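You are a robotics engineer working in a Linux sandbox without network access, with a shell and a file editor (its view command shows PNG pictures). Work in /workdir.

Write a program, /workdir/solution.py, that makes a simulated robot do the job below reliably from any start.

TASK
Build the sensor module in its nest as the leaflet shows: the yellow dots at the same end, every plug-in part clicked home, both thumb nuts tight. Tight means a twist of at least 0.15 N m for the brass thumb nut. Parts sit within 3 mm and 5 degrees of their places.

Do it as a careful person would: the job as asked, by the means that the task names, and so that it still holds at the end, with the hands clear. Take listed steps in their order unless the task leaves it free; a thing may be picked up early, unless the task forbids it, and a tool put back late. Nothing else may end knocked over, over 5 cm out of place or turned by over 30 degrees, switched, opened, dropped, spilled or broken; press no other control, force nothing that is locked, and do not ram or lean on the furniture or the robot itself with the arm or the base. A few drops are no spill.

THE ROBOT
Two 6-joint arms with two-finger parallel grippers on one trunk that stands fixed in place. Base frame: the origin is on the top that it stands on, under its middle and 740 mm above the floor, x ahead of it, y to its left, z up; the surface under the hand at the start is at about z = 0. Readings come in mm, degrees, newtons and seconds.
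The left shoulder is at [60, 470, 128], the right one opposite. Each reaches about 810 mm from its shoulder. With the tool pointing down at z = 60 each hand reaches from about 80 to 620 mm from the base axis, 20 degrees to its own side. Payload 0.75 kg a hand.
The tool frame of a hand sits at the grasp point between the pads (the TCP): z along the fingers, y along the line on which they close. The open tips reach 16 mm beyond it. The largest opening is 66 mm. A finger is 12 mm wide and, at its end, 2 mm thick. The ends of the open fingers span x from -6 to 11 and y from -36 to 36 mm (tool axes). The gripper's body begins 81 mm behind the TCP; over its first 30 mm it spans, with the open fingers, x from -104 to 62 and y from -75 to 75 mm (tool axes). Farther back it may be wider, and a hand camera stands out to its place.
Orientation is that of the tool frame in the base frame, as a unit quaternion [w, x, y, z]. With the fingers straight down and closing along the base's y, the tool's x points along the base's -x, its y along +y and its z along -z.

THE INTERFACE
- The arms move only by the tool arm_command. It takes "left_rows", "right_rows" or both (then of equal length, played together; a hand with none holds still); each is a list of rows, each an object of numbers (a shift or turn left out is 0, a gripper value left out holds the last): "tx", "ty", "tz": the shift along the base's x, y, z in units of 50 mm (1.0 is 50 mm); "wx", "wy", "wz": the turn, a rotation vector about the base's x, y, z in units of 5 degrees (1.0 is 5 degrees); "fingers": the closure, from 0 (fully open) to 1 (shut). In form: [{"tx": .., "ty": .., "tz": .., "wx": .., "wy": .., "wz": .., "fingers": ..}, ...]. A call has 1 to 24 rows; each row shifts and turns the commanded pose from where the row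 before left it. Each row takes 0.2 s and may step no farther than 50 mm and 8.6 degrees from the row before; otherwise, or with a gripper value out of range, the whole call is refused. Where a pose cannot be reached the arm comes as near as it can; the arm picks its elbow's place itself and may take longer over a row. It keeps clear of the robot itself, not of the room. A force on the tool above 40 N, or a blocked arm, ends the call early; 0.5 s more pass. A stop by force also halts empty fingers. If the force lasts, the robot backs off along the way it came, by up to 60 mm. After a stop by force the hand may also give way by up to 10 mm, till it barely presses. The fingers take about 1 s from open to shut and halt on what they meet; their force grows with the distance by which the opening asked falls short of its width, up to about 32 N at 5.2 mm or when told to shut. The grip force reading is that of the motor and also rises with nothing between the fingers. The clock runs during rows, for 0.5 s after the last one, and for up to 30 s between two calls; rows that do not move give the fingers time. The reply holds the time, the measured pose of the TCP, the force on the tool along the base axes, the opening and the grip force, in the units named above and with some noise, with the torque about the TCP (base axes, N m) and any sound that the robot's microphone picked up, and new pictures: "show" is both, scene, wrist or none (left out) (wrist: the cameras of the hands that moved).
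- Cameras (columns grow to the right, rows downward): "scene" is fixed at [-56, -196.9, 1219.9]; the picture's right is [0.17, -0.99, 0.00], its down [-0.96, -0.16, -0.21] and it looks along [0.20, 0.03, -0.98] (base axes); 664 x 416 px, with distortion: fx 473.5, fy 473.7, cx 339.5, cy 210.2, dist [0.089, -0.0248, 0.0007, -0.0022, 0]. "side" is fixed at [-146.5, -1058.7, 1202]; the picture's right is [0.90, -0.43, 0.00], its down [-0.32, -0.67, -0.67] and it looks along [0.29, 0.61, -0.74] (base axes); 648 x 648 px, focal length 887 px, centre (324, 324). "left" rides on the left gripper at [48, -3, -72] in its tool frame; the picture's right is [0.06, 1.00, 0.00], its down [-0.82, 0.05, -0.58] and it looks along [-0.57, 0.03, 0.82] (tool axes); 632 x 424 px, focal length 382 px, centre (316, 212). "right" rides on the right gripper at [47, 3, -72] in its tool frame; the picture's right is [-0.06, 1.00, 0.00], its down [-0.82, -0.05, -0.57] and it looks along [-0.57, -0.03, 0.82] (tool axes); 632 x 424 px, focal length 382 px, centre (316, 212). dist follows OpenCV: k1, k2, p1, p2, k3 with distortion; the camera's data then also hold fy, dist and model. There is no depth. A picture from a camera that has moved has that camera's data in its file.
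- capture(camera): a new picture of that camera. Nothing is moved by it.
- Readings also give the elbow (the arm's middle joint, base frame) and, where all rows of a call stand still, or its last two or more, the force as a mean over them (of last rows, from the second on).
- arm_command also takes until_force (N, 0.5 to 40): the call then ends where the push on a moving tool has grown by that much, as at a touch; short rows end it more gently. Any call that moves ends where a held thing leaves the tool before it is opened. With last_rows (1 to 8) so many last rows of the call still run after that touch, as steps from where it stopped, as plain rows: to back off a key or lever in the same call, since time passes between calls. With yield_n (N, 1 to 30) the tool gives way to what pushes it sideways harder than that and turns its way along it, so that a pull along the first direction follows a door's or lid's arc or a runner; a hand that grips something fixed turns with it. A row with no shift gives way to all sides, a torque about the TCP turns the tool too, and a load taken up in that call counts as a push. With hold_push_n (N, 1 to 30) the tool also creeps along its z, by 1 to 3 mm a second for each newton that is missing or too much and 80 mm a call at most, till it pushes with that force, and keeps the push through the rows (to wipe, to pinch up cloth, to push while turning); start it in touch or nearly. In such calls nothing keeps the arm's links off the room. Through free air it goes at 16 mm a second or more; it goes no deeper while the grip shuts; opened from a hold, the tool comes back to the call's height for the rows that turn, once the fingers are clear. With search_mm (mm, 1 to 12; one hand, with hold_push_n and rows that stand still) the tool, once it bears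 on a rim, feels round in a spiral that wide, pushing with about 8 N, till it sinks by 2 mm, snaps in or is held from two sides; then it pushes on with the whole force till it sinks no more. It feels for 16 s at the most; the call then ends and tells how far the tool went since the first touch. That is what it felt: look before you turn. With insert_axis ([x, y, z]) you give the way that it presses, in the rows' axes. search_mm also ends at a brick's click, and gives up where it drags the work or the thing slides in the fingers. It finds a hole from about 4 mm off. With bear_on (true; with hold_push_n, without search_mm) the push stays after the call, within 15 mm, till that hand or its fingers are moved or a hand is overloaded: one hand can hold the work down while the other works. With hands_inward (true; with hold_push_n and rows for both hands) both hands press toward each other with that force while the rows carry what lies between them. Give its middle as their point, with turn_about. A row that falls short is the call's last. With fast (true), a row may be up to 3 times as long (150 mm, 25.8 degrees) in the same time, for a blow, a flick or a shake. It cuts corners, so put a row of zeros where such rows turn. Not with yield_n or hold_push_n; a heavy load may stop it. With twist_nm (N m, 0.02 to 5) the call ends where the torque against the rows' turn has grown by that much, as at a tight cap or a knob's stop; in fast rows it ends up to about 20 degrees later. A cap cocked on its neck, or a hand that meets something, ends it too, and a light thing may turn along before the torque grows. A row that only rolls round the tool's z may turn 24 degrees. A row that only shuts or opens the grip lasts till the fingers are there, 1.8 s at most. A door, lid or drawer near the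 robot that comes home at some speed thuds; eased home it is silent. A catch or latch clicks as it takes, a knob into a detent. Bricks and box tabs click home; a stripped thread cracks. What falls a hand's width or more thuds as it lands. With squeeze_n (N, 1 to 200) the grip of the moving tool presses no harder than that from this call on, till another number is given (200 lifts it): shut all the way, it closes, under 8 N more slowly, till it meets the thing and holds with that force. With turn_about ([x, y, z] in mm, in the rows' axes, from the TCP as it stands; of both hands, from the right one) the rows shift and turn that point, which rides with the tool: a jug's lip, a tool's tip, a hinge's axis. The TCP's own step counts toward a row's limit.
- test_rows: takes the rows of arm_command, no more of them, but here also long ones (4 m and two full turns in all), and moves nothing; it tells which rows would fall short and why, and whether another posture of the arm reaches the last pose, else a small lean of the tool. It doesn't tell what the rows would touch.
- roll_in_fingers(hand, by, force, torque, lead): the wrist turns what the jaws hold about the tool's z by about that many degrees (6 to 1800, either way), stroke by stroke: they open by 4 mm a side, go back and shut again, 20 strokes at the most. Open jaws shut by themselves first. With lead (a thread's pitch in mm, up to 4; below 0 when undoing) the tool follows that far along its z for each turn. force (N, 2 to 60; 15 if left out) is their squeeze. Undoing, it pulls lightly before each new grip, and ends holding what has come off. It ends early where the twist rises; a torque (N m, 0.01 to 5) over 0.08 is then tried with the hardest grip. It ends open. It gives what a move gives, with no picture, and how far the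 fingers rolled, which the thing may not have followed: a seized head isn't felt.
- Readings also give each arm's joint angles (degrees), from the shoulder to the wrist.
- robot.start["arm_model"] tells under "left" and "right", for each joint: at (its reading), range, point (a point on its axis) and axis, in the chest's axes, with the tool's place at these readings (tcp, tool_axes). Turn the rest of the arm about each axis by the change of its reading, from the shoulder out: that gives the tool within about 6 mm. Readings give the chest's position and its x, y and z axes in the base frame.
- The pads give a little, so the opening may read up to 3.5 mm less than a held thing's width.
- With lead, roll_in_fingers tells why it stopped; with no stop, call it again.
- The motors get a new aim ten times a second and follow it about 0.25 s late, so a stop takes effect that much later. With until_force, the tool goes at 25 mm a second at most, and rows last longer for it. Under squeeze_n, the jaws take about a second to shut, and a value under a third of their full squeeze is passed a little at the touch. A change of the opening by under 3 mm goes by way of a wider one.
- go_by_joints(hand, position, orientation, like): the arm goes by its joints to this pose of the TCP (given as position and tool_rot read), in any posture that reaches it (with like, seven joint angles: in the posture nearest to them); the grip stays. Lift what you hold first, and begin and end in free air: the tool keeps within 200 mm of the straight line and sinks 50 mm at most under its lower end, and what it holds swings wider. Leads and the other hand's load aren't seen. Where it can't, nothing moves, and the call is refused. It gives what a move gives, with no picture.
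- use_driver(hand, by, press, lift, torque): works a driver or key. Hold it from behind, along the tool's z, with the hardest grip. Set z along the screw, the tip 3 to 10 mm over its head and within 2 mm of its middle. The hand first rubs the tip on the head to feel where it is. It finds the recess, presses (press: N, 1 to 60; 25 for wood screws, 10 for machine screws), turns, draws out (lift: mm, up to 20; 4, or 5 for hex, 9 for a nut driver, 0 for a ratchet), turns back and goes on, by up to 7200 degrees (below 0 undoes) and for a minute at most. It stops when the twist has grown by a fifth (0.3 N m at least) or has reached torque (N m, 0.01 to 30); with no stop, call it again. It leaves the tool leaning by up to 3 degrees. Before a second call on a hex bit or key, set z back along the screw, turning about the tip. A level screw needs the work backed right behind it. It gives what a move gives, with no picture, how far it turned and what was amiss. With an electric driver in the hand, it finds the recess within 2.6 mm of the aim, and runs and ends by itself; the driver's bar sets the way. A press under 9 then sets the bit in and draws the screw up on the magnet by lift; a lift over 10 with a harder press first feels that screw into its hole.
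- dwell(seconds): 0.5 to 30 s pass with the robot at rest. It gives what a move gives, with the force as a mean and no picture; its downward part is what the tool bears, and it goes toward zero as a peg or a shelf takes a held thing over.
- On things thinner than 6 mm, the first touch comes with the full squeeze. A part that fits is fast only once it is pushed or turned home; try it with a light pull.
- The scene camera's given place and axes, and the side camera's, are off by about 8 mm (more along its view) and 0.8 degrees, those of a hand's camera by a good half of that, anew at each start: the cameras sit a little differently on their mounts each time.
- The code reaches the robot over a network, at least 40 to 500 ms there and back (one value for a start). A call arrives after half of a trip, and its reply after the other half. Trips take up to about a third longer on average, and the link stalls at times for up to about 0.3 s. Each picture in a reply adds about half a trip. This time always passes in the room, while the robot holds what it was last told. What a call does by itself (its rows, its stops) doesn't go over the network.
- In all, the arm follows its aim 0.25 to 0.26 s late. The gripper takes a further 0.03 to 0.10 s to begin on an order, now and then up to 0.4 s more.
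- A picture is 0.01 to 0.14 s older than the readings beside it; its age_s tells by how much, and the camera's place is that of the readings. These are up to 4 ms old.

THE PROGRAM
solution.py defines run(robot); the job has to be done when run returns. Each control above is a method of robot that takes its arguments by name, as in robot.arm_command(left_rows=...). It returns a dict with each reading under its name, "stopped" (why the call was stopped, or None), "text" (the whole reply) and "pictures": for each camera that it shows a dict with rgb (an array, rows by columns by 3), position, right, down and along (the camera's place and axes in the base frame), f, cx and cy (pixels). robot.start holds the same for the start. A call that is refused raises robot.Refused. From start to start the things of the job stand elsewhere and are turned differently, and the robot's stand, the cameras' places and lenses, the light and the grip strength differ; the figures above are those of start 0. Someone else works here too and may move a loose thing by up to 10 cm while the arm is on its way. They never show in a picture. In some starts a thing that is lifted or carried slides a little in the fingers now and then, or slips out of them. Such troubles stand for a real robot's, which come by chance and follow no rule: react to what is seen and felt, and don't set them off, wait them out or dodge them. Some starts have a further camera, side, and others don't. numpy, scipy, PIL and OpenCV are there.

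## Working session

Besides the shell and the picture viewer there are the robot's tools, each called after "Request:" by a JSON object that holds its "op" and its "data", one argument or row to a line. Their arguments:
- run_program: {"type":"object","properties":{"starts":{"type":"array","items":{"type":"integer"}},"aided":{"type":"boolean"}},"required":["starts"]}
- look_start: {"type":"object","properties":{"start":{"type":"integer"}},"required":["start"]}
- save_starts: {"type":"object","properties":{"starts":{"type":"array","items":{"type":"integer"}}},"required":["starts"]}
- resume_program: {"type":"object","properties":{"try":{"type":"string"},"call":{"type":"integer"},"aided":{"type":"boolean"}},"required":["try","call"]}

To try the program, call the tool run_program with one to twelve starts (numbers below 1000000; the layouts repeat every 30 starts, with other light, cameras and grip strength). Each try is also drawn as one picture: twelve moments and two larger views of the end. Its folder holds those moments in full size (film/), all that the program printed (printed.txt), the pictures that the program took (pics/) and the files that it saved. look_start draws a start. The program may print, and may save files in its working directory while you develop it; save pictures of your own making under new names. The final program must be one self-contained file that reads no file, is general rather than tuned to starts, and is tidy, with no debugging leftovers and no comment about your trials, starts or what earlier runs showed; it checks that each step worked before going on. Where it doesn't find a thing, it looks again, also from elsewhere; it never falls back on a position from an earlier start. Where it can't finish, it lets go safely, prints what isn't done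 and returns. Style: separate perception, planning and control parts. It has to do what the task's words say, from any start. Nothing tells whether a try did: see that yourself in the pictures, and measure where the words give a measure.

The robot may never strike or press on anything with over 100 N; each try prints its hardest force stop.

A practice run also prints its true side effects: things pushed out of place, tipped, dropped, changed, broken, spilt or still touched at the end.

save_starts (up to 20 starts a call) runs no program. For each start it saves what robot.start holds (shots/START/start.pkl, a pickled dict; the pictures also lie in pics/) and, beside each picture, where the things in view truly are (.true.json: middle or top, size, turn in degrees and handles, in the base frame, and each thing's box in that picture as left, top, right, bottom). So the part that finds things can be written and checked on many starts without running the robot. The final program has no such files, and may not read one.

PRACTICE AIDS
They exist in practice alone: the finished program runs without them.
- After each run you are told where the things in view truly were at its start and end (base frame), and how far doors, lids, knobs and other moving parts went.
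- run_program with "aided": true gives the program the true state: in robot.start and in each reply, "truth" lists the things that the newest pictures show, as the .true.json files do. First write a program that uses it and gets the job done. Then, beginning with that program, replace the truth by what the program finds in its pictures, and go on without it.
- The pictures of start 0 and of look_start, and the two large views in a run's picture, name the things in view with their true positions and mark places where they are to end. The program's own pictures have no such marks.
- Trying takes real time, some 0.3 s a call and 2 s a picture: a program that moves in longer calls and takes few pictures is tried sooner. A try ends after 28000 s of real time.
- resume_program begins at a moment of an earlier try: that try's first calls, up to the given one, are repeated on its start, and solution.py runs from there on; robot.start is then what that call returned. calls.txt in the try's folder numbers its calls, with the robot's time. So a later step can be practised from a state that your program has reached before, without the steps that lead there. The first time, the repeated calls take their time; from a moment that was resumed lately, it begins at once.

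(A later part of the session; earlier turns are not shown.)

```bash
cd /workdir; cat src/e1_arm.py; cat src/f1_look.py
```

```text
# =============================================================================
# Control: one arm
# =============================================================================

ROW_KEYS, ROW_UNITS = ("tx", "ty", "tz", "wx", "wy", "wz"), np.array([50.0, 50, 50, 5, 5, 5])
STILL = {"tx": 0.0}


def fingers_row(opening):
    return {"fingers": 1 - min(opening, OPEN) / OPEN}


def rotation_of(quaternion):
    return Rotation.from_quat(np.roll(quaternion, -1)).as_matrix()


class Arm:
    """Moves an arm by its true joint angles, making up for its sag and its joints' friction."""

    SAG = np.array([0, -0.16, -0.095, -0.8, -0.8, 0])
    SAG_BASE = np.array([0, -0.27, 0, 0, 0, 0])
    FRICTION = np.array([0.15, 0.3, 0.35, 0.13, 0.18, 0.15])
    FRICTION_UNDER_LOAD = np.array([0, 0.11, 0, 0, 0, 0])
    STIFFNESS = np.array([0.75, 4.6, 4.0, 0.18, 0.65, 0.18])

    def __init__(self, robot, side):
        self.robot, self.side = robot, side
        self.kinematics = Kinematics(robot.start, side)
        self.offsets, self.bias = np.zeros(6), np.zeros(6)
        self.command, self.gain, self.heard = None, np.ones(3, np.float32), ""
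        self.take(robot.start)
        self.given_mount = self.mount = inverse(self.read_pose()) @ camera_frame(self.reply["pictures"][side])

    def take(self, reply):
        """Keeps a reply's readings; the tool's place is read more finely than the joints are."""
        self.reply, self.width = reply, reply[self.side + "_width"]
        joints = np.array(reply[self.side + "_joint angles"])[JOINTS]
        levers = self.kinematics.jacobian(joints)[:3]
        miss = reply[self.side + "_position"] - self.kinematics.forward(joints)[:3, 3]
        self.reading = joints + levers.T @ np.linalg.solve(levers @ levers.T + 3 * np.eye(3), miss)

    def read_pose(self):
        return pose(self.reply[self.side + "_position"], rotation_of(self.reply[self.side + "_tool_rot"]))

    @property
    def joints(self):
        return self.reading + self.offsets

    @property
    def tool(self):
        return self.kinematics.forward(self.joints)

    def solve(self, tool):
        joints = self.kinematics.solve(tool, reserve=0.0)
        if joints is None:
            raise Setback(f"the {self.side} arm can't reach {tool[:3, 3].round()}")
        return joints

    def shot(self):
        """The newest picture of the hand's camera."""
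        if self.side not in (self.reply.get("pictures") or {}):
            self.play([STILL], look=True)
        return Shot(self, self.reply["pictures"][self.side], self.reading, self.width)

    def anchor(self):
        """Gives the arm a commanded pose that is known here; the hand must be in free air."""
        command = self.aim(self.joints, 0)
        target = self.kinematics.forward(command)
        orientation = np.roll(Rotation.from_matrix(target[:3, :3]).as_quat(), 1)
        self.take(self.robot.go_by_joints(hand=self.side, position=target[:3, 3].tolist(),
                                          orientation=orientation.tolist(), like=self.reply[self.side + "_joint angles"]))
        self.command, self.bias = command, np.zeros(6)

    def aim(self, joints, ways, force=None):
        """The command that brings the joints there, moving the given ways and exerting a force."""
        weight = self.kinematics.weight(joints)
        command = joints - self.offsets + self.bias + self.SAG_BASE + self.SAG * weight
        if force is not None:
            torques = np.degrees(self.kinematics.jacobian(joints)[:3].T @ force) / 1000
            command = command + torques / self.STIFFNESS
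        return command + ways * (self.FRICTION + self.FRICTION_UNDER_LOAD * np.abs(weight))

    def rows_to(self, commands, stride):
        rows, last = [], self.command
        for command in commands:
            for count in itertools.count(1):
                frames = [self.kinematics.forward(joints) for joints in np.linspace(last, command, count + 1)]
                steps = [difference(after, before) for before, after in zip(frames, frames[1:])]
                if all(norm(step[:3]) <= stride and norm(step[3:]) <= 8.4 for step in steps):
                    break
            rows += [dict(zip(ROW_KEYS, (step / ROW_UNITS).tolist())) for step in steps]
            last = command
        return rows

    def play(self, rows, look=False, **options):
        """Plays rows and notes what is heard meanwhile."""
        for first in range(0, len(rows), 24):
            show = "wrist" if look and first + 24 >= len(rows) else "none"
            self.take(self.robot.arm_command(**{self.side + "_rows": rows[first:first + 24]}, show=show, **options))
            self.heard += "".join(line for line in self.reply["text"].splitlines() if line.startswith("heard"))
            if self.reply["stopped"] or "out of reach" in self.reply["text"]:
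                self.command = None
                raise Setback(f"the {self.side} arm stopped: {self.reply['stopped'] or 'out of reach'}")

    def send(self, commands, opening=None, stride=48.0, rest=0, **options):
        rows = self.rows_to(commands, stride) + [STILL] * rest
        if opening is not None:
            rows[0] = {**rows[0], **fingers_row(opening)}
        self.command = commands[-1]
        self.play(rows, **options)

    def travel(self, path, **options):
        """Follows a path of joint angles."""
        self.bias = np.zeros(6)
        ways = np.sign(np.diff([self.joints, *path], axis=0))
        self.send([self.aim(joints, way) for joints, way in zip(path, ways)], **options)

    def step(self, target, force=None, free=True, **options):
        """A short, exact move: joints that are there already get their command midway in their friction."""
        joints = self.solve(target)
        ways = np.sign(joints - self.joints) * (np.abs(joints - self.joints) > 0.03)
        middle = (self.joints + joints) / 2
        self.send([self.aim(middle, ways, force), self.aim(joints, ways, force)], **options)
        self.bias += 0.5 * free * np.abs(ways) * (joints - self.joints).clip(-0.8, 0.8)

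    def trace(self, stations, **options):
        """Leads the tool through poses, a row for each, pressing down with the force given for each."""
        path = [self.joints] + [self.solve(tool) for tool, _ in stations]
        ways, commands = np.zeros(6), []
        for before, joints, (_, force) in zip(path, path[1:], stations):
            ways = np.where(np.abs(joints - before) > 0.03, np.sign(joints - before), ways)
            commands.append(self.aim(joints, ways, -Z * force))
        self.send(commands, **options)

    def roll_rows(self, angle, stride=23.5):
        """Rows that turn the hand about its own axis and nothing else."""
        count = int(abs(angle) / stride) + 1
        axis = self.kinematics.forward(self.reading if self.command is None else self.command)[:3, 2]
        if self.command is not None:
            self.command = self.command + np.r_[np.zeros(5), angle * self.kinematics.signs[5]]
        return [dict(zip(ROW_KEYS[3:], (axis * angle / count / ROW_UNITS[3:]).tolist()))] * count

    def rewind_rows(self, tool, angle):
        """Rows that roll the hand to an angle from a pose; they centre it there anew if its command is known."""
        if self.command is None:
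            return self.roll_rows(wrapped(heading(self.tool[:3, 0]) - heading(tool[:3, 0])) + angle)
        joints = self.solve(tool)
        command = self.aim(joints, 0.5 * np.sign(joints - self.joints))
        roll, command[5] = (command[5] - self.command[5]) * self.kinematics.signs[5], self.command[5]
        rows, self.command = self.rows_to([command], 48.0), command
        return rows + self.roll_rows(roll + angle)

    def wring(self, angle, torque):
        """Turns the hand slowly about its own axis; tells whether the torque against it grew by so much."""
        try:
            self.play(self.roll_rows(angle, 6.0), twist_nm=torque)
        except Setback:
            if "torque grew" not in self.reply["text"]:
                raise
            return True
        return False

    def grip(self, opening, **options):
        self.play([fingers_row(opening)], **options)
# =============================================================================
# Control: moving over the bench and looking at it
# =============================================================================

# the camera's distance from the waist, its bearing (outward is positive), its height and the tool's lean
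PARKED = (210, 25, 380, -10)
SWEEP = ((150, 40, 380, -16), (250, 22, 385, -12), (250, -8, 385, -12), (150, -22, 380, -16),
         (270, -38, 380, -12), (290, -66, 375, -12), (150, -85, 380, -16))


def stance(arm, radius, bearing, height, lean):
    shoulder = arm.kinematics.shoulder
    bearing *= np.sign(shoulder[1])
    rotation = tool_down(bearing, lean)
    eye = shoulder * [1, 1, 0] + radius * turn(Z * bearing)[:, 0] + height * Z
    return arm.solve(pose(eye - rotation @ arm.given_mount[:3, 3], rotation))


class Mover:
    """Leads one arm at a time over the bench while the other waits out of the way."""

    def __init__(self, robot):
        self.robot = robot
        self.arms = [Arm(robot, side) for side in ("left", "right")]
        self.bench = Bench(self.arms)
        self.active = None

    def terrain(self, *without):
        return Terrain(self.bench.without(*without), self.bench.clutter)

    def use(self, arm):
        """Makes this the working arm."""
        if self.active is not None and self.active is not arm:
            self.fly(self.active, stance(self.active, *PARKED))
        self.active = arm

    def fly(self, arm, joints, then=(), terrain=None, carried=NOTHING, **options):
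        """Lifts the hand and takes it by a free way to a raised posture, and on from there."""
        if arm.command is None:
            arm.anchor()
        raised = overhead(arm.kinematics, arm.tool, carried)
        path = [raised] * 2 if arm.kinematics.forward(raised)[2, 3] > arm.tool[2, 3] + 3 else []
        path += route(arm.kinematics, raised, joints, terrain or self.terrain(), carried)
        arm.travel(path + list(then), **options)

    def hover(self, arm, tool, carried=NOTHING, **options):
        """Brings the hand down to a pose from straight above it."""
        self.use(arm)
        above = overhead(arm.kinematics, tool, carried, 15.0)
        self.fly(arm, above, [above, arm.solve(tool)], carried=carried, **options)

    def look_at(self, target, distance, arms=None, spin=None):
        """A picture of a place by the first of the arms that can look at it, or None."""
        terrain = self.terrain()
        arms = arms or sorted(self.arms, key=lambda arm: norm(target - arm.kinematics.shoulder) - 120 * (arm is self.active))
        for arm in arms:
            joints = viewpoint(arm, np.asarray(target, float), distance, terrain, spin)
            if joints is not None:
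                self.use(arm)
                self.fly(arm, joints, terrain=terrain, opening=OPEN, rest=1, look=True)
                return arm.shot()
        return None

    def sweep(self, arm, more=0):
        """Pictures of an arm's side of the bench from high above."""
        shots = []
        self.use(arm)
        self.fly(arm, stance(arm, *PARKED), opening=OPEN)
        for radius, bearing, height, lean in SWEEP:
            arm.travel([stance(arm, radius, bearing + more, height, lean)], rest=1, look=True)
            shots.append(arm.shot())
        return shots

    def find_nest(self):
        """Sweeps the bench till the nest shows; returns all pictures, the nest's fit and the picture that gave it."""
        shots = []
        for more in (0, 12, -12):
            for arm in self.arms:
                shots += self.sweep(arm, more)
                calibrate_camera(arm, shots[-len(SWEEP):])
            views = [shot.view() for shot in shots]
            fit, view = find_large("nest", views)
            if fit.support > 0.3:
                return shots, fit, shots[views.index(view)]
        raise LookupError("the nest isn't to be seen")

    def survey(self):
        """Gets to know the cameras, the joints' zeros and where everything lies."""
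        for arm in self.arms:
            arm.anchor()
            arm.travel([stance(arm, *PARKED)])
        shots, fit, shot = self.find_nest()
        calibration = Calibration(self.arms)
        calibration.add(shot, fit)
        calibration.solve()
        self.calibrate(calibration, shots)
        views = [shot.view() for shot in shots]
        for kind in ("tray", "board", "cover"):
            self.bench.note_large(kind, views)
        self.bench.note_ground(views)
        self.bench.note_parts(views)

    def calibrate(self, calibration, shots):
        """Adds views of the nest, with the wrists turned this way and that."""
        def take_in(shot):
            view, nest = shot.view(), Thing("nest", calibration.nest)
            if angle_between(view.eye - nest.middle, Z) < 48 and coverage(view, nest) > 0.5:
                fit = locate(view, nest, reach=90)
                if fit.support > 0.45:
                    calibration.add(shot, fit)
                    calibration.solve()

        for shot in shots:
            take_in(shot)
        for arm in self.arms[::-1]:
            near_end = np.sign((arm.kinematics.shoulder - calibration.nest[:3, 3]) @ calibration.nest[:3, 0])
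            for along, distance, spin in ((40, 330, 0), (0, 300, 90), (50, 290, -90)):
                shot = self.look_at(apply(calibration.nest, (near_end * along, 0, 20)), distance, [arm], spin=spin)
                if shot is not None:
                    take_in(shot)
                    shots.append(shot)
        for arm in self.arms:
            arm.kinematics.limits += arm.offsets[:, None]
        self.bench.fixtures.append(Thing("plate", calibration.nest))
        self.bench.built.append(Thing("housing", calibration.nest))

    def inspect(self, thing):
        """Looks at a loose thing from near by; returns it as it is found there, or None."""
        shot = self.look_at(thing.middle, 330 if thing.kind in LARGE else 230)
        self.bench.loose.remove(thing)
        if shot is None:
            return None
        view = shot.view()
        if thing.kind in LARGE:
            fit = locate(view, thing, self.bench.things, 40, (8, 8, 5, 4, 4, 5) if thing.kind == "board" else RESTING)
            self.bench.loose += [thing.at(fit.frame)] if fit.support > 0.35 else []
        for other in self.bench.large:
            if other.kind in ("tray", "mast") and other.distance(thing.middle)[0] < 40:
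                fit = fit_thing(view, other, (4, 4, 0.3, 0.1, 0.1, 2), self.bench.things, reaches=(16, 8, 4))
                other.frame = levelled(fit.frame) if fit.support > 0.3 else other.frame
        self.bench.note_parts([view])
        same = [other for other in self.bench.of_kind(thing.kind) if norm(other.middle - thing.middle) < 25]
        if not same and thing.kind not in LARGE and not any(other.distance(thing.middle)[0] < 3 for other in self.bench.loose):
            fit = fit_thing(view, thing, LEANING, self.bench.things)
            same = [thing.at(fit.frame)] if fit.support > 0.45 else []
            self.bench.loose += same
        if same and thing.kind not in LARGE:
            self.bench.note_clutter(view, thing.middle)
        return min(same, key=lambda other: norm(other.middle - thing.middle), default=None)

    def look_around(self, kind, place):
        """Looks for a thing that has left a place; tells whether one more of its kind is known now."""
        known, views = len(self.bench.of_kind(kind)), []
        for spin in (0, 90, -90):
            shot = self.look_at(place * [1, 1, 0], 390, spin=spin)
            if shot is not None:
                views.append(shot.view())
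                if kind in LARGE:
                    self.bench.note_large(kind, views)
                self.bench.note_parts(views[-1:])
            if len(self.bench.of_kind(kind)) > known:
                return True
        return False

    def look_everywhere(self, more):
        """Forgets the loose things and finds them anew, also close to the arms' bases and the mast."""
        views = []
        for arm in sorted(self.arms, key=lambda arm: arm is not self.active):
            base = arm.kinematics.shoulder * [1, 1, 0]
            nooks = [base * [1, 0.15, 0], *(base + 120 * turn(Z * (bearing + more))[:, 0] for bearing in (-70, 0, 70))]
            shots = self.sweep(arm, more) + [self.look_at(nook, 330, [arm]) for nook in nooks]
            views += [shot.view() for shot in shots if shot is not None]
        self.bench.loose = self.bench.of_kind("tray")
        for kind in ("tray", "board", "cover"):
            if self.bench.built_in(kind) is None:
                self.bench.note_large(kind, views)
        self.bench.note_parts(views)

    def find(self, kind, awkward=()):
        """A loose thing of a kind, freshly seen from near by; those at awkward places are left for last."""
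        def reluctance(thing):
            return thing.doubt + min(thing.seen_from, 1000) / 2000 + sum(norm(thing.middle - place) < 15 for place in awkward)

        for more in (8, -8, None):
            for _ in range(6):
                if not self.bench.of_kind(kind):
                    break
                thing = min(self.bench.of_kind(kind), key=reluctance)
                found = self.inspect(thing)
                if found is not None:
                    return found
                self.look_around(kind, thing.middle)
            if more is not None:
                self.look_everywhere(more)
        raise LookupError(f"no {kind} is to be seen")
```

```bash
cd /workdir; cat src/f2_handle.py
```

```text
# =============================================================================
# Control: taking parts, carrying them and putting them down
# =============================================================================

# the forces with which a wedged part is pulled, one after the other, and with which the tray is held down meanwhile
PULLS, HOLD_DOWN = (7, 9, 11, 11, 13, 13, 15, 15, 17, 19), (2, 10, 18, 25)


def height_over(arm, home):
    return arm.tool[2, 3] - home[2, 3]


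def distance_aside(arm, home):
    return norm((arm.tool - home)[:2, 3])


def plumb(arm, home, height):
    """The pose at a height over `home`, but sideways where the tool is now."""
    return shifted(home, (arm.tool - home)[:3, 3] * [1, 1, 0] + Z * height)


class Handler(Mover):
    """Handles one part at a time; `grasp` is the pose of the held part in the tool frame."""

    def __init__(self, robot):
        super().__init__(robot)
        self.held = self.hold = self.grasp = self.imprint = None

    def reach(self, arm, target, tolerance=0.4, tries=3):
        """Steps to a pose, so many times, and a few more while the miss is wide; tells if the way down was free."""
        for attempt in range(1, tries + 4):
            arm.step(target)
            miss = difference(target, arm.tool)
            if attempt > 1 and miss[2] < -3.5:
                return False
            if max(norm(miss[:3] * [1, 1, 0.4]), norm(miss[3:]) / 1.5) < tolerance * (1 if attempt < tries else 2.5):
                break
        return True

    def take(self, thing, hold, pulls=()):
        """Grips a thing and lifts it; one that is stuck is first pulled with the given forces, till it comes."""
        arm, way = hold.arm, rising(hold.tool)
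        tips = apply(hold.tool, finger_points(hold.width, hold.opening))[:, 2].min()
        top = apply(thing.frame, GRIPS[thing.kind][0][2])[2] + 5 if thing.kind in LARGE else thing.corners[:, 2].max()
        height = max(top, tips + 10) + 10 + 10 * (thing.kind == "cover") - tips
        self.hover(arm, shifted(hold.tool, way * height), opening=hold.opening, rest=1, look=True)
        fit = refit(arm.shot().view(), thing, self.bench.without(thing))
        if fit.support < 0.3:
            raise Setback(f"the {thing.kind} isn't where it was seen")
        if thing.kind != "cover" or norm(thing.at(fit.frame).middle - thing.middle) > 4:
            frame = nearest_likeness(thing.kind, fit.frame, thing.frame)
            hold, thing.frame = replace(hold, tool=frame @ inverse(thing.frame) @ hold.tool), frame
        tool = settled(hold.tool, hold.width, self.terrain(thing))
        self.reach(arm, shifted(tool, way * (height - 6)), 0.8, 2)
        if not self.reach(arm, tool, 0.7, 2):
            raise Setback(f"the fingers don't get down to the {thing.kind}")
        arm.grip(0.0, look=True)
        if not hold.width - 4.5 < arm.width < hold.width + 2:
            raise Setback(f"the fingers closed to {arm.width:.0f} mm on the {thing.kind}")
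        self.held, self.hold, self.grasp = thing, hold, pinched(thing.kind, hold, inverse(arm.tool) @ thing.frame)
        self.bench.loose.remove(thing)
        thing.frame, thing.light = arm.tool @ self.grasp, 1.0 if thing.kind in LARGE else 0.65
        self.imprint = None if thing.kind in LARGE else Imprint(arm.shot(), thing)
        for force in pulls:
            if height_over(arm, tool) < 14:
                arm.trace([(shifted(tool, Z * (height_over(arm, tool) + 1)), -force)] * 2, rest=20)
        arm.travel([arm.solve(shifted(tool, way * 30))], stride=12, rest=1, look=True)
        self.check_grasp(arm.shot(), refine=True)

    def pull_out(self, thing, tray):
        """Takes a part that is wedged in the tray, while the other hand holds the tray down."""
        helper, tool, hold = plan_pull(self.arms, thing, tray, self.bench)
        self.hover(helper, shifted(tool, Z * 12), opening=0.0)
        self.reach(helper, shifted(tool, Z * 5), 0.8, 2)
        helper.trace([(shifted(tool, -Z * 0.5), force) for force in HOLD_DOWN], rest=2)
        self.bench.fixtures.append(Thing("hand", tool))
        self.active = hold.arm
        try:
            self.take(thing, hold, PULLS)
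        finally:
            self.free_hand()
            self.use(helper)
            self.bench.fixtures.pop()
            self.use(hold.arm)

    def still_holding(self):
        return self.hold.arm.width > self.hold.width - 4.5

    def check_grasp(self, shot, refine=False):
        """Measures how the part sits in the fingers."""
        thing, tool = self.held, shot.tool
        motion, likeness = self.imprint.follow(shot) if self.imprint else (np.eye(4), 1.0)
        thing.frame, seen = tool @ motion @ self.grasp, likeness > 0.2
        if refine or not self.imprint:
            fit = fit_in_hand(shot, thing, self.bench.things)
            thing.frame, seen = fit.frame, seen and fit.support > (0.12 if self.imprint else 0.2)
        if not seen or not self.still_holding():
            raise Setback(f"the {thing.kind} has slipped")
        self.grasp, self.imprint = inverse(tool) @ thing.frame, self.imprint and Imprint(shot, thing)

    def tool_for(self, goal, like):
        """The tool's pose, near a planned one, that gives the held part a pose."""
        return nearest_likeness(self.held.kind, goal, like @ self.grasp) @ inverse(self.grasp)

    def load(self):
        """Points on the held part, in the tool frame."""
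        return apply(self.grasp, spanned(Thing(self.held.kind, np.eye(4))))

    def carry(self, arm, tool):
        """Takes the held part to a pose of the tool and looks."""
        self.hover(arm, tool, self.load(), rest=1, look=True)
        return arm.shot()

    def lift_off(self, arm, opening):
        """Opens the fingers, lifts them off and looks."""
        arm.grip(opening)
        arm.travel([arm.solve(shifted(arm.tool, rising(arm.tool) * 28))], stride=12, rest=1, look=True)

    def let_go(self, arm, opening):
        """Leaves the held thing where it is, as a loose one."""
        thing, self.held = self.held, None
        thing.frame, thing.light = arm.tool @ self.grasp, 1.0
        self.bench.loose.append(thing)
        self.lift_off(arm, opening)
        return thing

    def tool_on_bench(self, move):
        """The tool's pose that rests the held part on the bench, as nearly in the planned way as the hand can."""
        planned, wanted = move.give.tool, self.tool_for(move.goal, move.give.tool)
        step = difference(wanted, planned)
        tool = stepped(planned, step * min(15 / (norm(step[3:]) + 1e-6), 1))
        lowest = min(apply(tool, self.load())[:, 2].min(),
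                     apply(tool, finger_points(move.give.width, move.give.opening))[:, 2].min() - 0.5)
        return shifted(tool, -Z * lowest)

    def put_down(self, move, checked=True):
        """Stands the held part on the bench."""
        arm = move.give.arm
        shot = self.carry(arm, shifted(self.tool_on_bench(move), Z * 22))
        if checked:
            self.check_grasp(shot)
        tool = self.tool_on_bench(move)
        self.reach(arm, shifted(tool, Z * 4), 0.8, 2)
        arm.step(shifted(tool, -Z * 1.5), free=False)
        thing = self.let_go(arm, move.give.opening)
        thing.frame = nearest_likeness(thing.kind, move.goal, thing.frame)
        return thing

    def set_down(self):
        """Lowers the held part onto whatever is under it, and lets go."""
        arm = self.active
        points = apply(arm.tool, np.vstack([self.load(), finger_points(arm.width, self.hold.opening)]))
        drop = max((points[:, 2] - self.terrain().heights(points)[0]).min(), 0)
        arm.travel([arm.solve(shifted(arm.tool, -Z * drop * share)) for share in (0.5, 1)], stride=12)
        self.let_go(arm, self.hold.opening)

    def free_hand(self):
        """After a setback: lets go of what isn't held properly, notes what has fallen, and lifts the hand."""
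        arm = self.active
        if self.held is not None and not self.still_holding():
            thing, self.held = self.held, None
            place = apply(arm.tool @ self.grasp, thing.solid.middle)
            thing.frame, thing.light = shifted(thing.frame, (place - thing.middle) * [1, 1, 0]), 1.0
            thing.frame = shifted(thing.frame, -Z * thing.corners[:, 2].min())
            self.bench.loose.append(thing)
        if self.held is None and arm.width < OPEN - 5:
            arm.grip(arm.width + 8)
        if arm.command is None:
            with contextlib.suppress(Setback):
                arm.play([{"tz": 0.3}] * int(np.clip((150 - arm.tool[2, 3]) / 15, 1, 5)))
            arm.anchor()
```

```bash
cd /workdir; cat src/f3_fit.py src/g_job.py
```

```text
# =============================================================================
# Control: putting parts in their seats
# =============================================================================

TIGHT = 0.15
LONG_STROKE, SHORT_STROKE, STROKES_TO_SEAT = 64.0, 40.0, 36
WIDE_GRIP, LIGHT_GRIP, FULL_GRIP = fingers_row(NUT_WIDTH + 6), fingers_row(NUT_WIDTH - 3.5), fingers_row(0)
# where to try for a seat, from the place that the picture gives: along and across the module
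TRIALS = ((0, 0), (0, 0), (1.5, 0), (-1.5, 0), (0, 1.5), (0, -1.5), (3, 0), (-3, 0))
# parts that hide their seats when held, and from how high the empty hand looks at those beforehand
HIDING = {"board": 70, "cover": 80, "nut": 45}
MOST_LEAN, UNSNAPPED = 3.8, 3.0


class Fitter(Handler):
    """Puts the held part in its seat; `home` is always the tool's pose with the part seated."""

    def fit_base(self, shot, seat, spread, reaches):
        """Fits the thing that takes a part, about that part's seat."""
        base = self.bench.built_in(seat.on)
        others = self.bench.things + ([] if self.held is None else [self.held.at(shot.tool @ self.grasp)])
        return fit_thing(shot.view(), base, spread, others, pose((base.frame @ seat.frame)[:3, 3]), reaches)

    def sight(self, shot, seat):
        """The pose of a seat as it shows in a picture."""
        fit = self.fit_base(shot, seat, (2, 2, 1, 0.4, 0.4, 0.6), (16, 8, 4))
        if fit.support < 0.2:
            raise Setback(f"the place of the {seat.kind} isn't seen")
        return fit.frame @ seat.frame

    def line_up(self, shot, move, seat):
        """Finds `home`, if the part still sits so in the fingers that it can be put in."""
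        seated = self.tool_for(self.bench.built_in(seat.on).frame @ seat.frame, shot.tool)
        astray = difference(seated, move.give.tool)
        if norm(astray[3:]) > 20 or astray[2] < -4 \
                or self.terrain().room(shifted(seated, Z * 2), move.give.width, move.give.width + 4) < 0:
            raise Setback(f"the {seat.kind} has shifted too far in the fingers")
        return self.tool_for(move.goal, shot.tool)

    def enter(self, arm, home, seat):
        """Lowers the part; where it bears on a rim, rubs it lightly in a spiral. Tells if it went in."""
        plugged = seat.on == "board"
        deep, inside = max(seat.entry - 9, 0 if plugged else -1), seat.entry - (2.8 if plugged else 4.8)
        self.reach(arm, shifted(home, Z * np.clip(height_over(arm, home), seat.entry + 1, seat.entry + 2.5)))
        arm.trace([(shifted(home, Z * height), 0) for height in np.linspace(seat.entry, deep, 4)])
        if height_over(arm, home) > inside:
            centre, radius = plumb(arm, home, height_over(arm, home) - 1.5), 2.2 if plugged else 3.0
            spiral = [shifted(centre, radius * min(0.3 + k / 10, 1) * turn(Z * 45 * k)[:, 0]) for k in range(17)]
            arm.trace([(tool, 1.0) for tool in [*spiral, centre]] + [(plumb(arm, home, deep), 0)] * 2)
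        if not self.still_holding():
            raise Setback(f"the {seat.kind} has slipped")
        return height_over(arm, home) < inside and distance_aside(arm, home) < 4.3

    def press(self, arm, home):
        """Presses the part into its socket harder and harder, till it snaps; not hard if it stays as high as the rim."""
        start = plumb(arm, home, 0)
        for force in (4, 7, 10, 13, 17):
            if "snap" in arm.heard or distance_aside(arm, start) > 3 or force > 10 and height_over(arm, home) > 4.4:
                break
            tool = shifted(start, Z * (height_over(arm, home) - 1.5))
            arm.trace([(tool, force - 1.5), (tool, force)])
        arm.step(arm.tool, free=False)

    def lower(self, arm, home):
        """Slides the part down its posts or studs; tells if it got to their foot, and not beside them."""
        for _ in range(4):
            arm.trace([(plumb(arm, home, height), 0) for height in np.linspace(height_over(arm, home), -2, 4)[1:]])
            if height_over(arm, home) < 2.5:
                break
        return height_over(arm, home) < 3.6 and distance_aside(arm, home) < 4.3

    def sits(self, arm, home):
        """Whether a small part is in its seat also by the picture, as it may have given way in the fingers."""
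        miss = difference(arm.tool @ self.imprint.follow(arm.shot())[0] @ self.grasp, home @ self.grasp)
        return norm(miss[:2]) < 4.3 and miss[2] < 4.6 and norm(miss[3:]) < 15

    def caught(self, arm, seat, before):
        """Lifts the part a little; if the board comes with it, the socket has a grip on it and it is set down again."""
        if arm.command is None:
            arm.anchor()
        low = arm.tool
        for height in (3.5, 4.5, 5, 5):
            arm.step(plumb(arm, low, height))
            if height_over(arm, low) > 3.5:
                break
        was, now = ((self.fit_base(shot, seat, (3, 3, 4, 1, 2, 1), (20, 10, 6, 4)).frame @ seat.frame)[2, 3]
                    for shot in (before, arm.shot()))
        if height_over(arm, low) - (now - was) > max(height_over(arm, low), 3.5) / 2:
            return False
        arm.trace([(plumb(arm, low, 2), 0), (plumb(arm, low, -0.5), 0)])
        return True

    def put_in(self, arm, home, seat, shot):
        """One attempt to get the held part into its seat, so that it may be let go."""
        arm.heard = ""
        if seat.on != "board":
            return self.enter(arm, home, seat) and self.lower(arm, home) and (seat.kind in LARGE or self.sits(arm, home))
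        with contextlib.suppress(Setback):
            self.enter(arm, home, seat)
            self.press(arm, home)
        return "snap" in arm.heard or self.caught(arm, seat, shot)

    def install(self, move, seat):
        """Seats the held part, lets go and makes sure that it is there."""
        arm, thing, base = move.give.arm, self.held, self.bench.built_in(seat.on)
        shot = self.carry(arm, shifted(self.tool_for(move.goal, move.give.tool), Z * (seat.entry + 12)))
        for aside in TRIALS:
            self.check_grasp(shot)
            if seat.kind not in HIDING:
                move.goal = self.sight(shot, seat)
            home = shifted(self.line_up(shot, move, seat), base.frame[:3, :2] @ aside)
            if self.put_in(arm, home, seat, shot):
                break
            arm.travel([arm.solve(plumb(arm, home, seat.entry + 12))], stride=8, rest=1, look=True)
            shot = arm.shot()
        else:
            raise Setback(f"the {seat.kind} doesn't go in")
        self.let_go(arm, move.give.opening)
        if seat.on == "board":
            self.secure(move.give, thing, seat)
        else:
            self.confirm(arm.shot(), thing, nearest_likeness(thing.kind, move.goal, thing.frame))
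        self.count_in(thing, seat)

    def confirm(self, shot, thing, goal):
        """Makes sure by a picture that a part is in its seat."""
        fit = fit_thing(shot.view(), thing.at(goal), (2, 2, 1, 1.5, 1.5, 2), self.bench.without(thing))
        miss = difference(fit.frame @ pose(thing.solid.middle), goal @ pose(thing.solid.middle))
        if fit.support < 0.2 or norm(miss[:2]) > 4 or miss[2] > 3:
            raise Setback(f"the {thing.kind} doesn't sit right")

    def secure(self, hold, thing, seat):
        """Looks at a part in its socket; while it leans or hasn't snapped in, grips it anew, rights it and presses."""
        arm, planned = hold.arm, self.bench.built_in(seat.on).frame @ seat.frame
        for vigour in (1.0, 1.5, 2.0):
            shot, snapped = arm.shot(), "snap" in arm.heard
            goal, proud = self.sight(shot, seat), Z * (0 if snapped else UNSNAPPED)
            thing.frame = shifted(goal, proud)
            lean = lean_in_socket(shot.view(), thing, self.bench.without(thing))
            if snapped and abs(lean) < MOST_LEAN:
                return
            pivot, home = thing.frame @ pose(Z * NOSE / 2), goal @ inverse(planned) @ hold.tool
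            self.reach(arm, shifted(home, proud), 0.7, 2)
            arm.grip(0.0)
            rocks = [pivot @ pose(rotation=turn(Y * -lean * vigour * share)) @ inverse(pivot) for share in (0.5, 1, 1)]
            arm.trace([(rock @ arm.tool, 3.0) for rock in rocks])
            self.press(arm, rocks[-1] @ home)
            self.lift_off(arm, hold.opening)
        if "snap" not in arm.heard:
            raise LookupError(f"the {thing.kind} doesn't click home")

    def count_in(self, thing, seat):
        """Notes a part as built in."""
        base = self.bench.built_in(seat.on)
        self.held, self.hold.arm.heard = None, ""
        self.bench.loose = [other for other in self.bench.loose if other is not thing]
        if seat.kind == "cover":
            self.bench.built = [Thing("module", base.frame)]
        elif seat.on == "board":
            base.solid = Solid(base.solid.pieces + moved(thing.solid.pieces, seat.frame[:3, 3]))
        else:
            self.bench.built.append(Thing(thing.kind, base.frame @ seat.frame))

    def tighten(self, seat):
        """Runs a nut down its stud, then turns it with a full grip until its twist has twice stopped the hand."""
        while seat.stops < 2:
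            arm, tool = self.straddle(seat)
            self.run_down(arm, tool, seat)
            self.pull_up(arm, tool, seat)
            self.free_hand()
        self.bench.built[-1].frame[2, 3] = NUT_SEAT

    def straddle(self, seat):
        """Puts the open fingers of a hand round the nut on a stud; returns the arm and its tool's pose."""
        module = self.bench.built_in(seat.on).frame
        place = (module @ seat.frame)[:3, 3]
        arms = sorted(self.arms, key=lambda arm: arm is not self.active)
        arm, tool = screwing_pose(arms, place, place - module[:3, 3])
        self.hover(arm, shifted(tool, Z * 45), opening=NUT_WIDTH + 10, rest=1, look=True)
        tool = shifted(tool, (self.sight(arm.shot(), seat)[:3, 3] - place) * [1, 1, 0])
        self.reach(arm, shifted(tool, Z * 20), 0.8, 2)
        self.reach(arm, tool, 0.7, 2)
        return arm, tool

    def run_down(self, arm, tool, seat):
        """Makes those of the light strokes that are still to be made."""
        while seat.strokes < STROKES_TO_SEAT:
            seat.strokes += 2
            arm.play([row for _ in range(2) for row in (
                WIDE_GRIP, *arm.rewind_rows(tool, -LONG_STROKE / 2), STILL, LIGHT_GRIP, *arm.roll_rows(LONG_STROKE), STILL)])
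            if arm.width < NUT_WIDTH - 3.4:
                raise Setback("the fingers lost the nut")

    def pull_up(self, arm, tool, seat):
        """Turns the nut till its twist stops the hand; as that eases the hand back, firm strokes follow."""
        def regrip():
            return [WIDE_GRIP, *arm.rewind_rows(tool @ pose(-2.5 * X), -SHORT_STROKE / 2), STILL, STILL, FULL_GRIP]

        for _ in range(20):
            arm.play(regrip())
            if arm.wring(SHORT_STROKE, TIGHT):
                break
        else:
            raise Setback("the nut doesn't get tight")
        seat.stops += 1
        for _ in range(2):
            arm.play([*regrip(), *arm.roll_rows(0.8 * SHORT_STROKE, 12.0), STILL])
# =============================================================================
# The job
# =============================================================================

class Job(Fitter):
    def __init__(self, robot):
        super().__init__(robot)
        self.steps = leaflet_steps()

    def plan(self, thing, takes, seat, straight=True):
        terrain = self.terrain(thing)
        goal = self.bench.built_in(seat.on).frame @ seat.frame
        return plan_move(self.arms, thing.kind, takes, goal, terrain, free_spots(self.bench, terrain), straight)

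    def bring(self, thing, seat, failed):
        """Brings a part to its seat, by way of the bench where it must be grasped anew."""
        for tray in self.bench.of_kind("tray"):
            if wedged(thing, tray):
                self.pull_out(thing, tray)
                thing = self.put_down(self.plan(thing, {self.hold.key: self.hold}, seat, straight=False), checked=False)
        for _ in range(4):
            takes = holds(self.arms, thing, self.terrain(thing))
            for key, hold in takes.items():
                hold.cost += 4.0 * sum(key[:2] == other[:2] and abs(wrapped(key[2] - other[2])) < 7 for other in failed)
            move = self.plan(thing, takes, seat)
            if move.final and seat.kind in HIDING:
                self.hover(move.give.arm, shifted(move.give.tool, Z * HIDING[seat.kind]), opening=OPEN, rest=1, look=True)
                move.goal = self.sight(move.give.arm.shot(), seat)
            failed.append(move.take.key)
            self.take(thing, move.take)
            failed.pop()
            if move.final:
                return self.install(move, seat)
            thing = self.put_down(move)
        raise Setback(f"the {thing.kind} doesn't come to rest as planned")

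    def recover(self, seat):
        """Leaves the working hand empty and free; a part that it still holds goes back on the bench."""
        for last_resort in (False, False, True):
            with contextlib.suppress(Setback, self.robot.Refused):
                self.free_hand()
                if self.held is not None and last_resort:
                    self.set_down()
                elif self.held is not None:
                    self.put_down(self.plan(self.held, {self.hold.key: self.hold}, seat, straight=False), checked=False)
                return
        raise LookupError("the hand can't be freed")

    def fill(self, seat):
        """Does one step of the leaflet, trying again after setbacks."""
        failed, awkward = [], []
        for _ in range(10):
            self.active.heard = ""
            try:
                thing = self.find(seat.kind, awkward)
                awkward.append(thing.middle)
                return self.bring(thing, seat, failed)
            except (Setback, self.robot.Refused) as setback:
                print(f"{seat.kind}: {setback}")
                if seat.on == "board" and "snap" in self.active.heard:
                    self.count_in(thing, seat)
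                    return self.recover(seat)
                self.recover(seat)
        raise LookupError(f"the {seat.kind} can't be put in")

    def fasten(self, seat):
        """Tightens a nut that is on its stud, trying again after setbacks."""
        for _ in range(5):
            try:
                return self.tighten(seat)
            except (Setback, self.robot.Refused) as setback:
                print(f"nut: {setback}")
                self.recover(seat)
        raise LookupError("the nut can't be tightened")

    def build(self):
        self.survey()
        while self.steps:
            self.fill(self.steps[0])
            if self.steps[0].kind == "nut":
                self.fasten(self.steps[0])
            self.steps.pop(0)

    def finish(self):
        """Takes the hands clear of the work."""
        with contextlib.suppress(Setback, self.robot.Refused):
            self.free_hand()
            if self.held is not None:
                self.set_down()
            self.fly(self.active, stance(self.active, *PARKED), opening=OPEN)


def run(robot):
    job = Job(robot)
    try:
        job.build()
    except (LookupError, Setback) as trouble:
        print(f"Stopped: {trouble}. Not done: {', '.join(seat.kind for seat in job.steps)}.")
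    job.finish()
```

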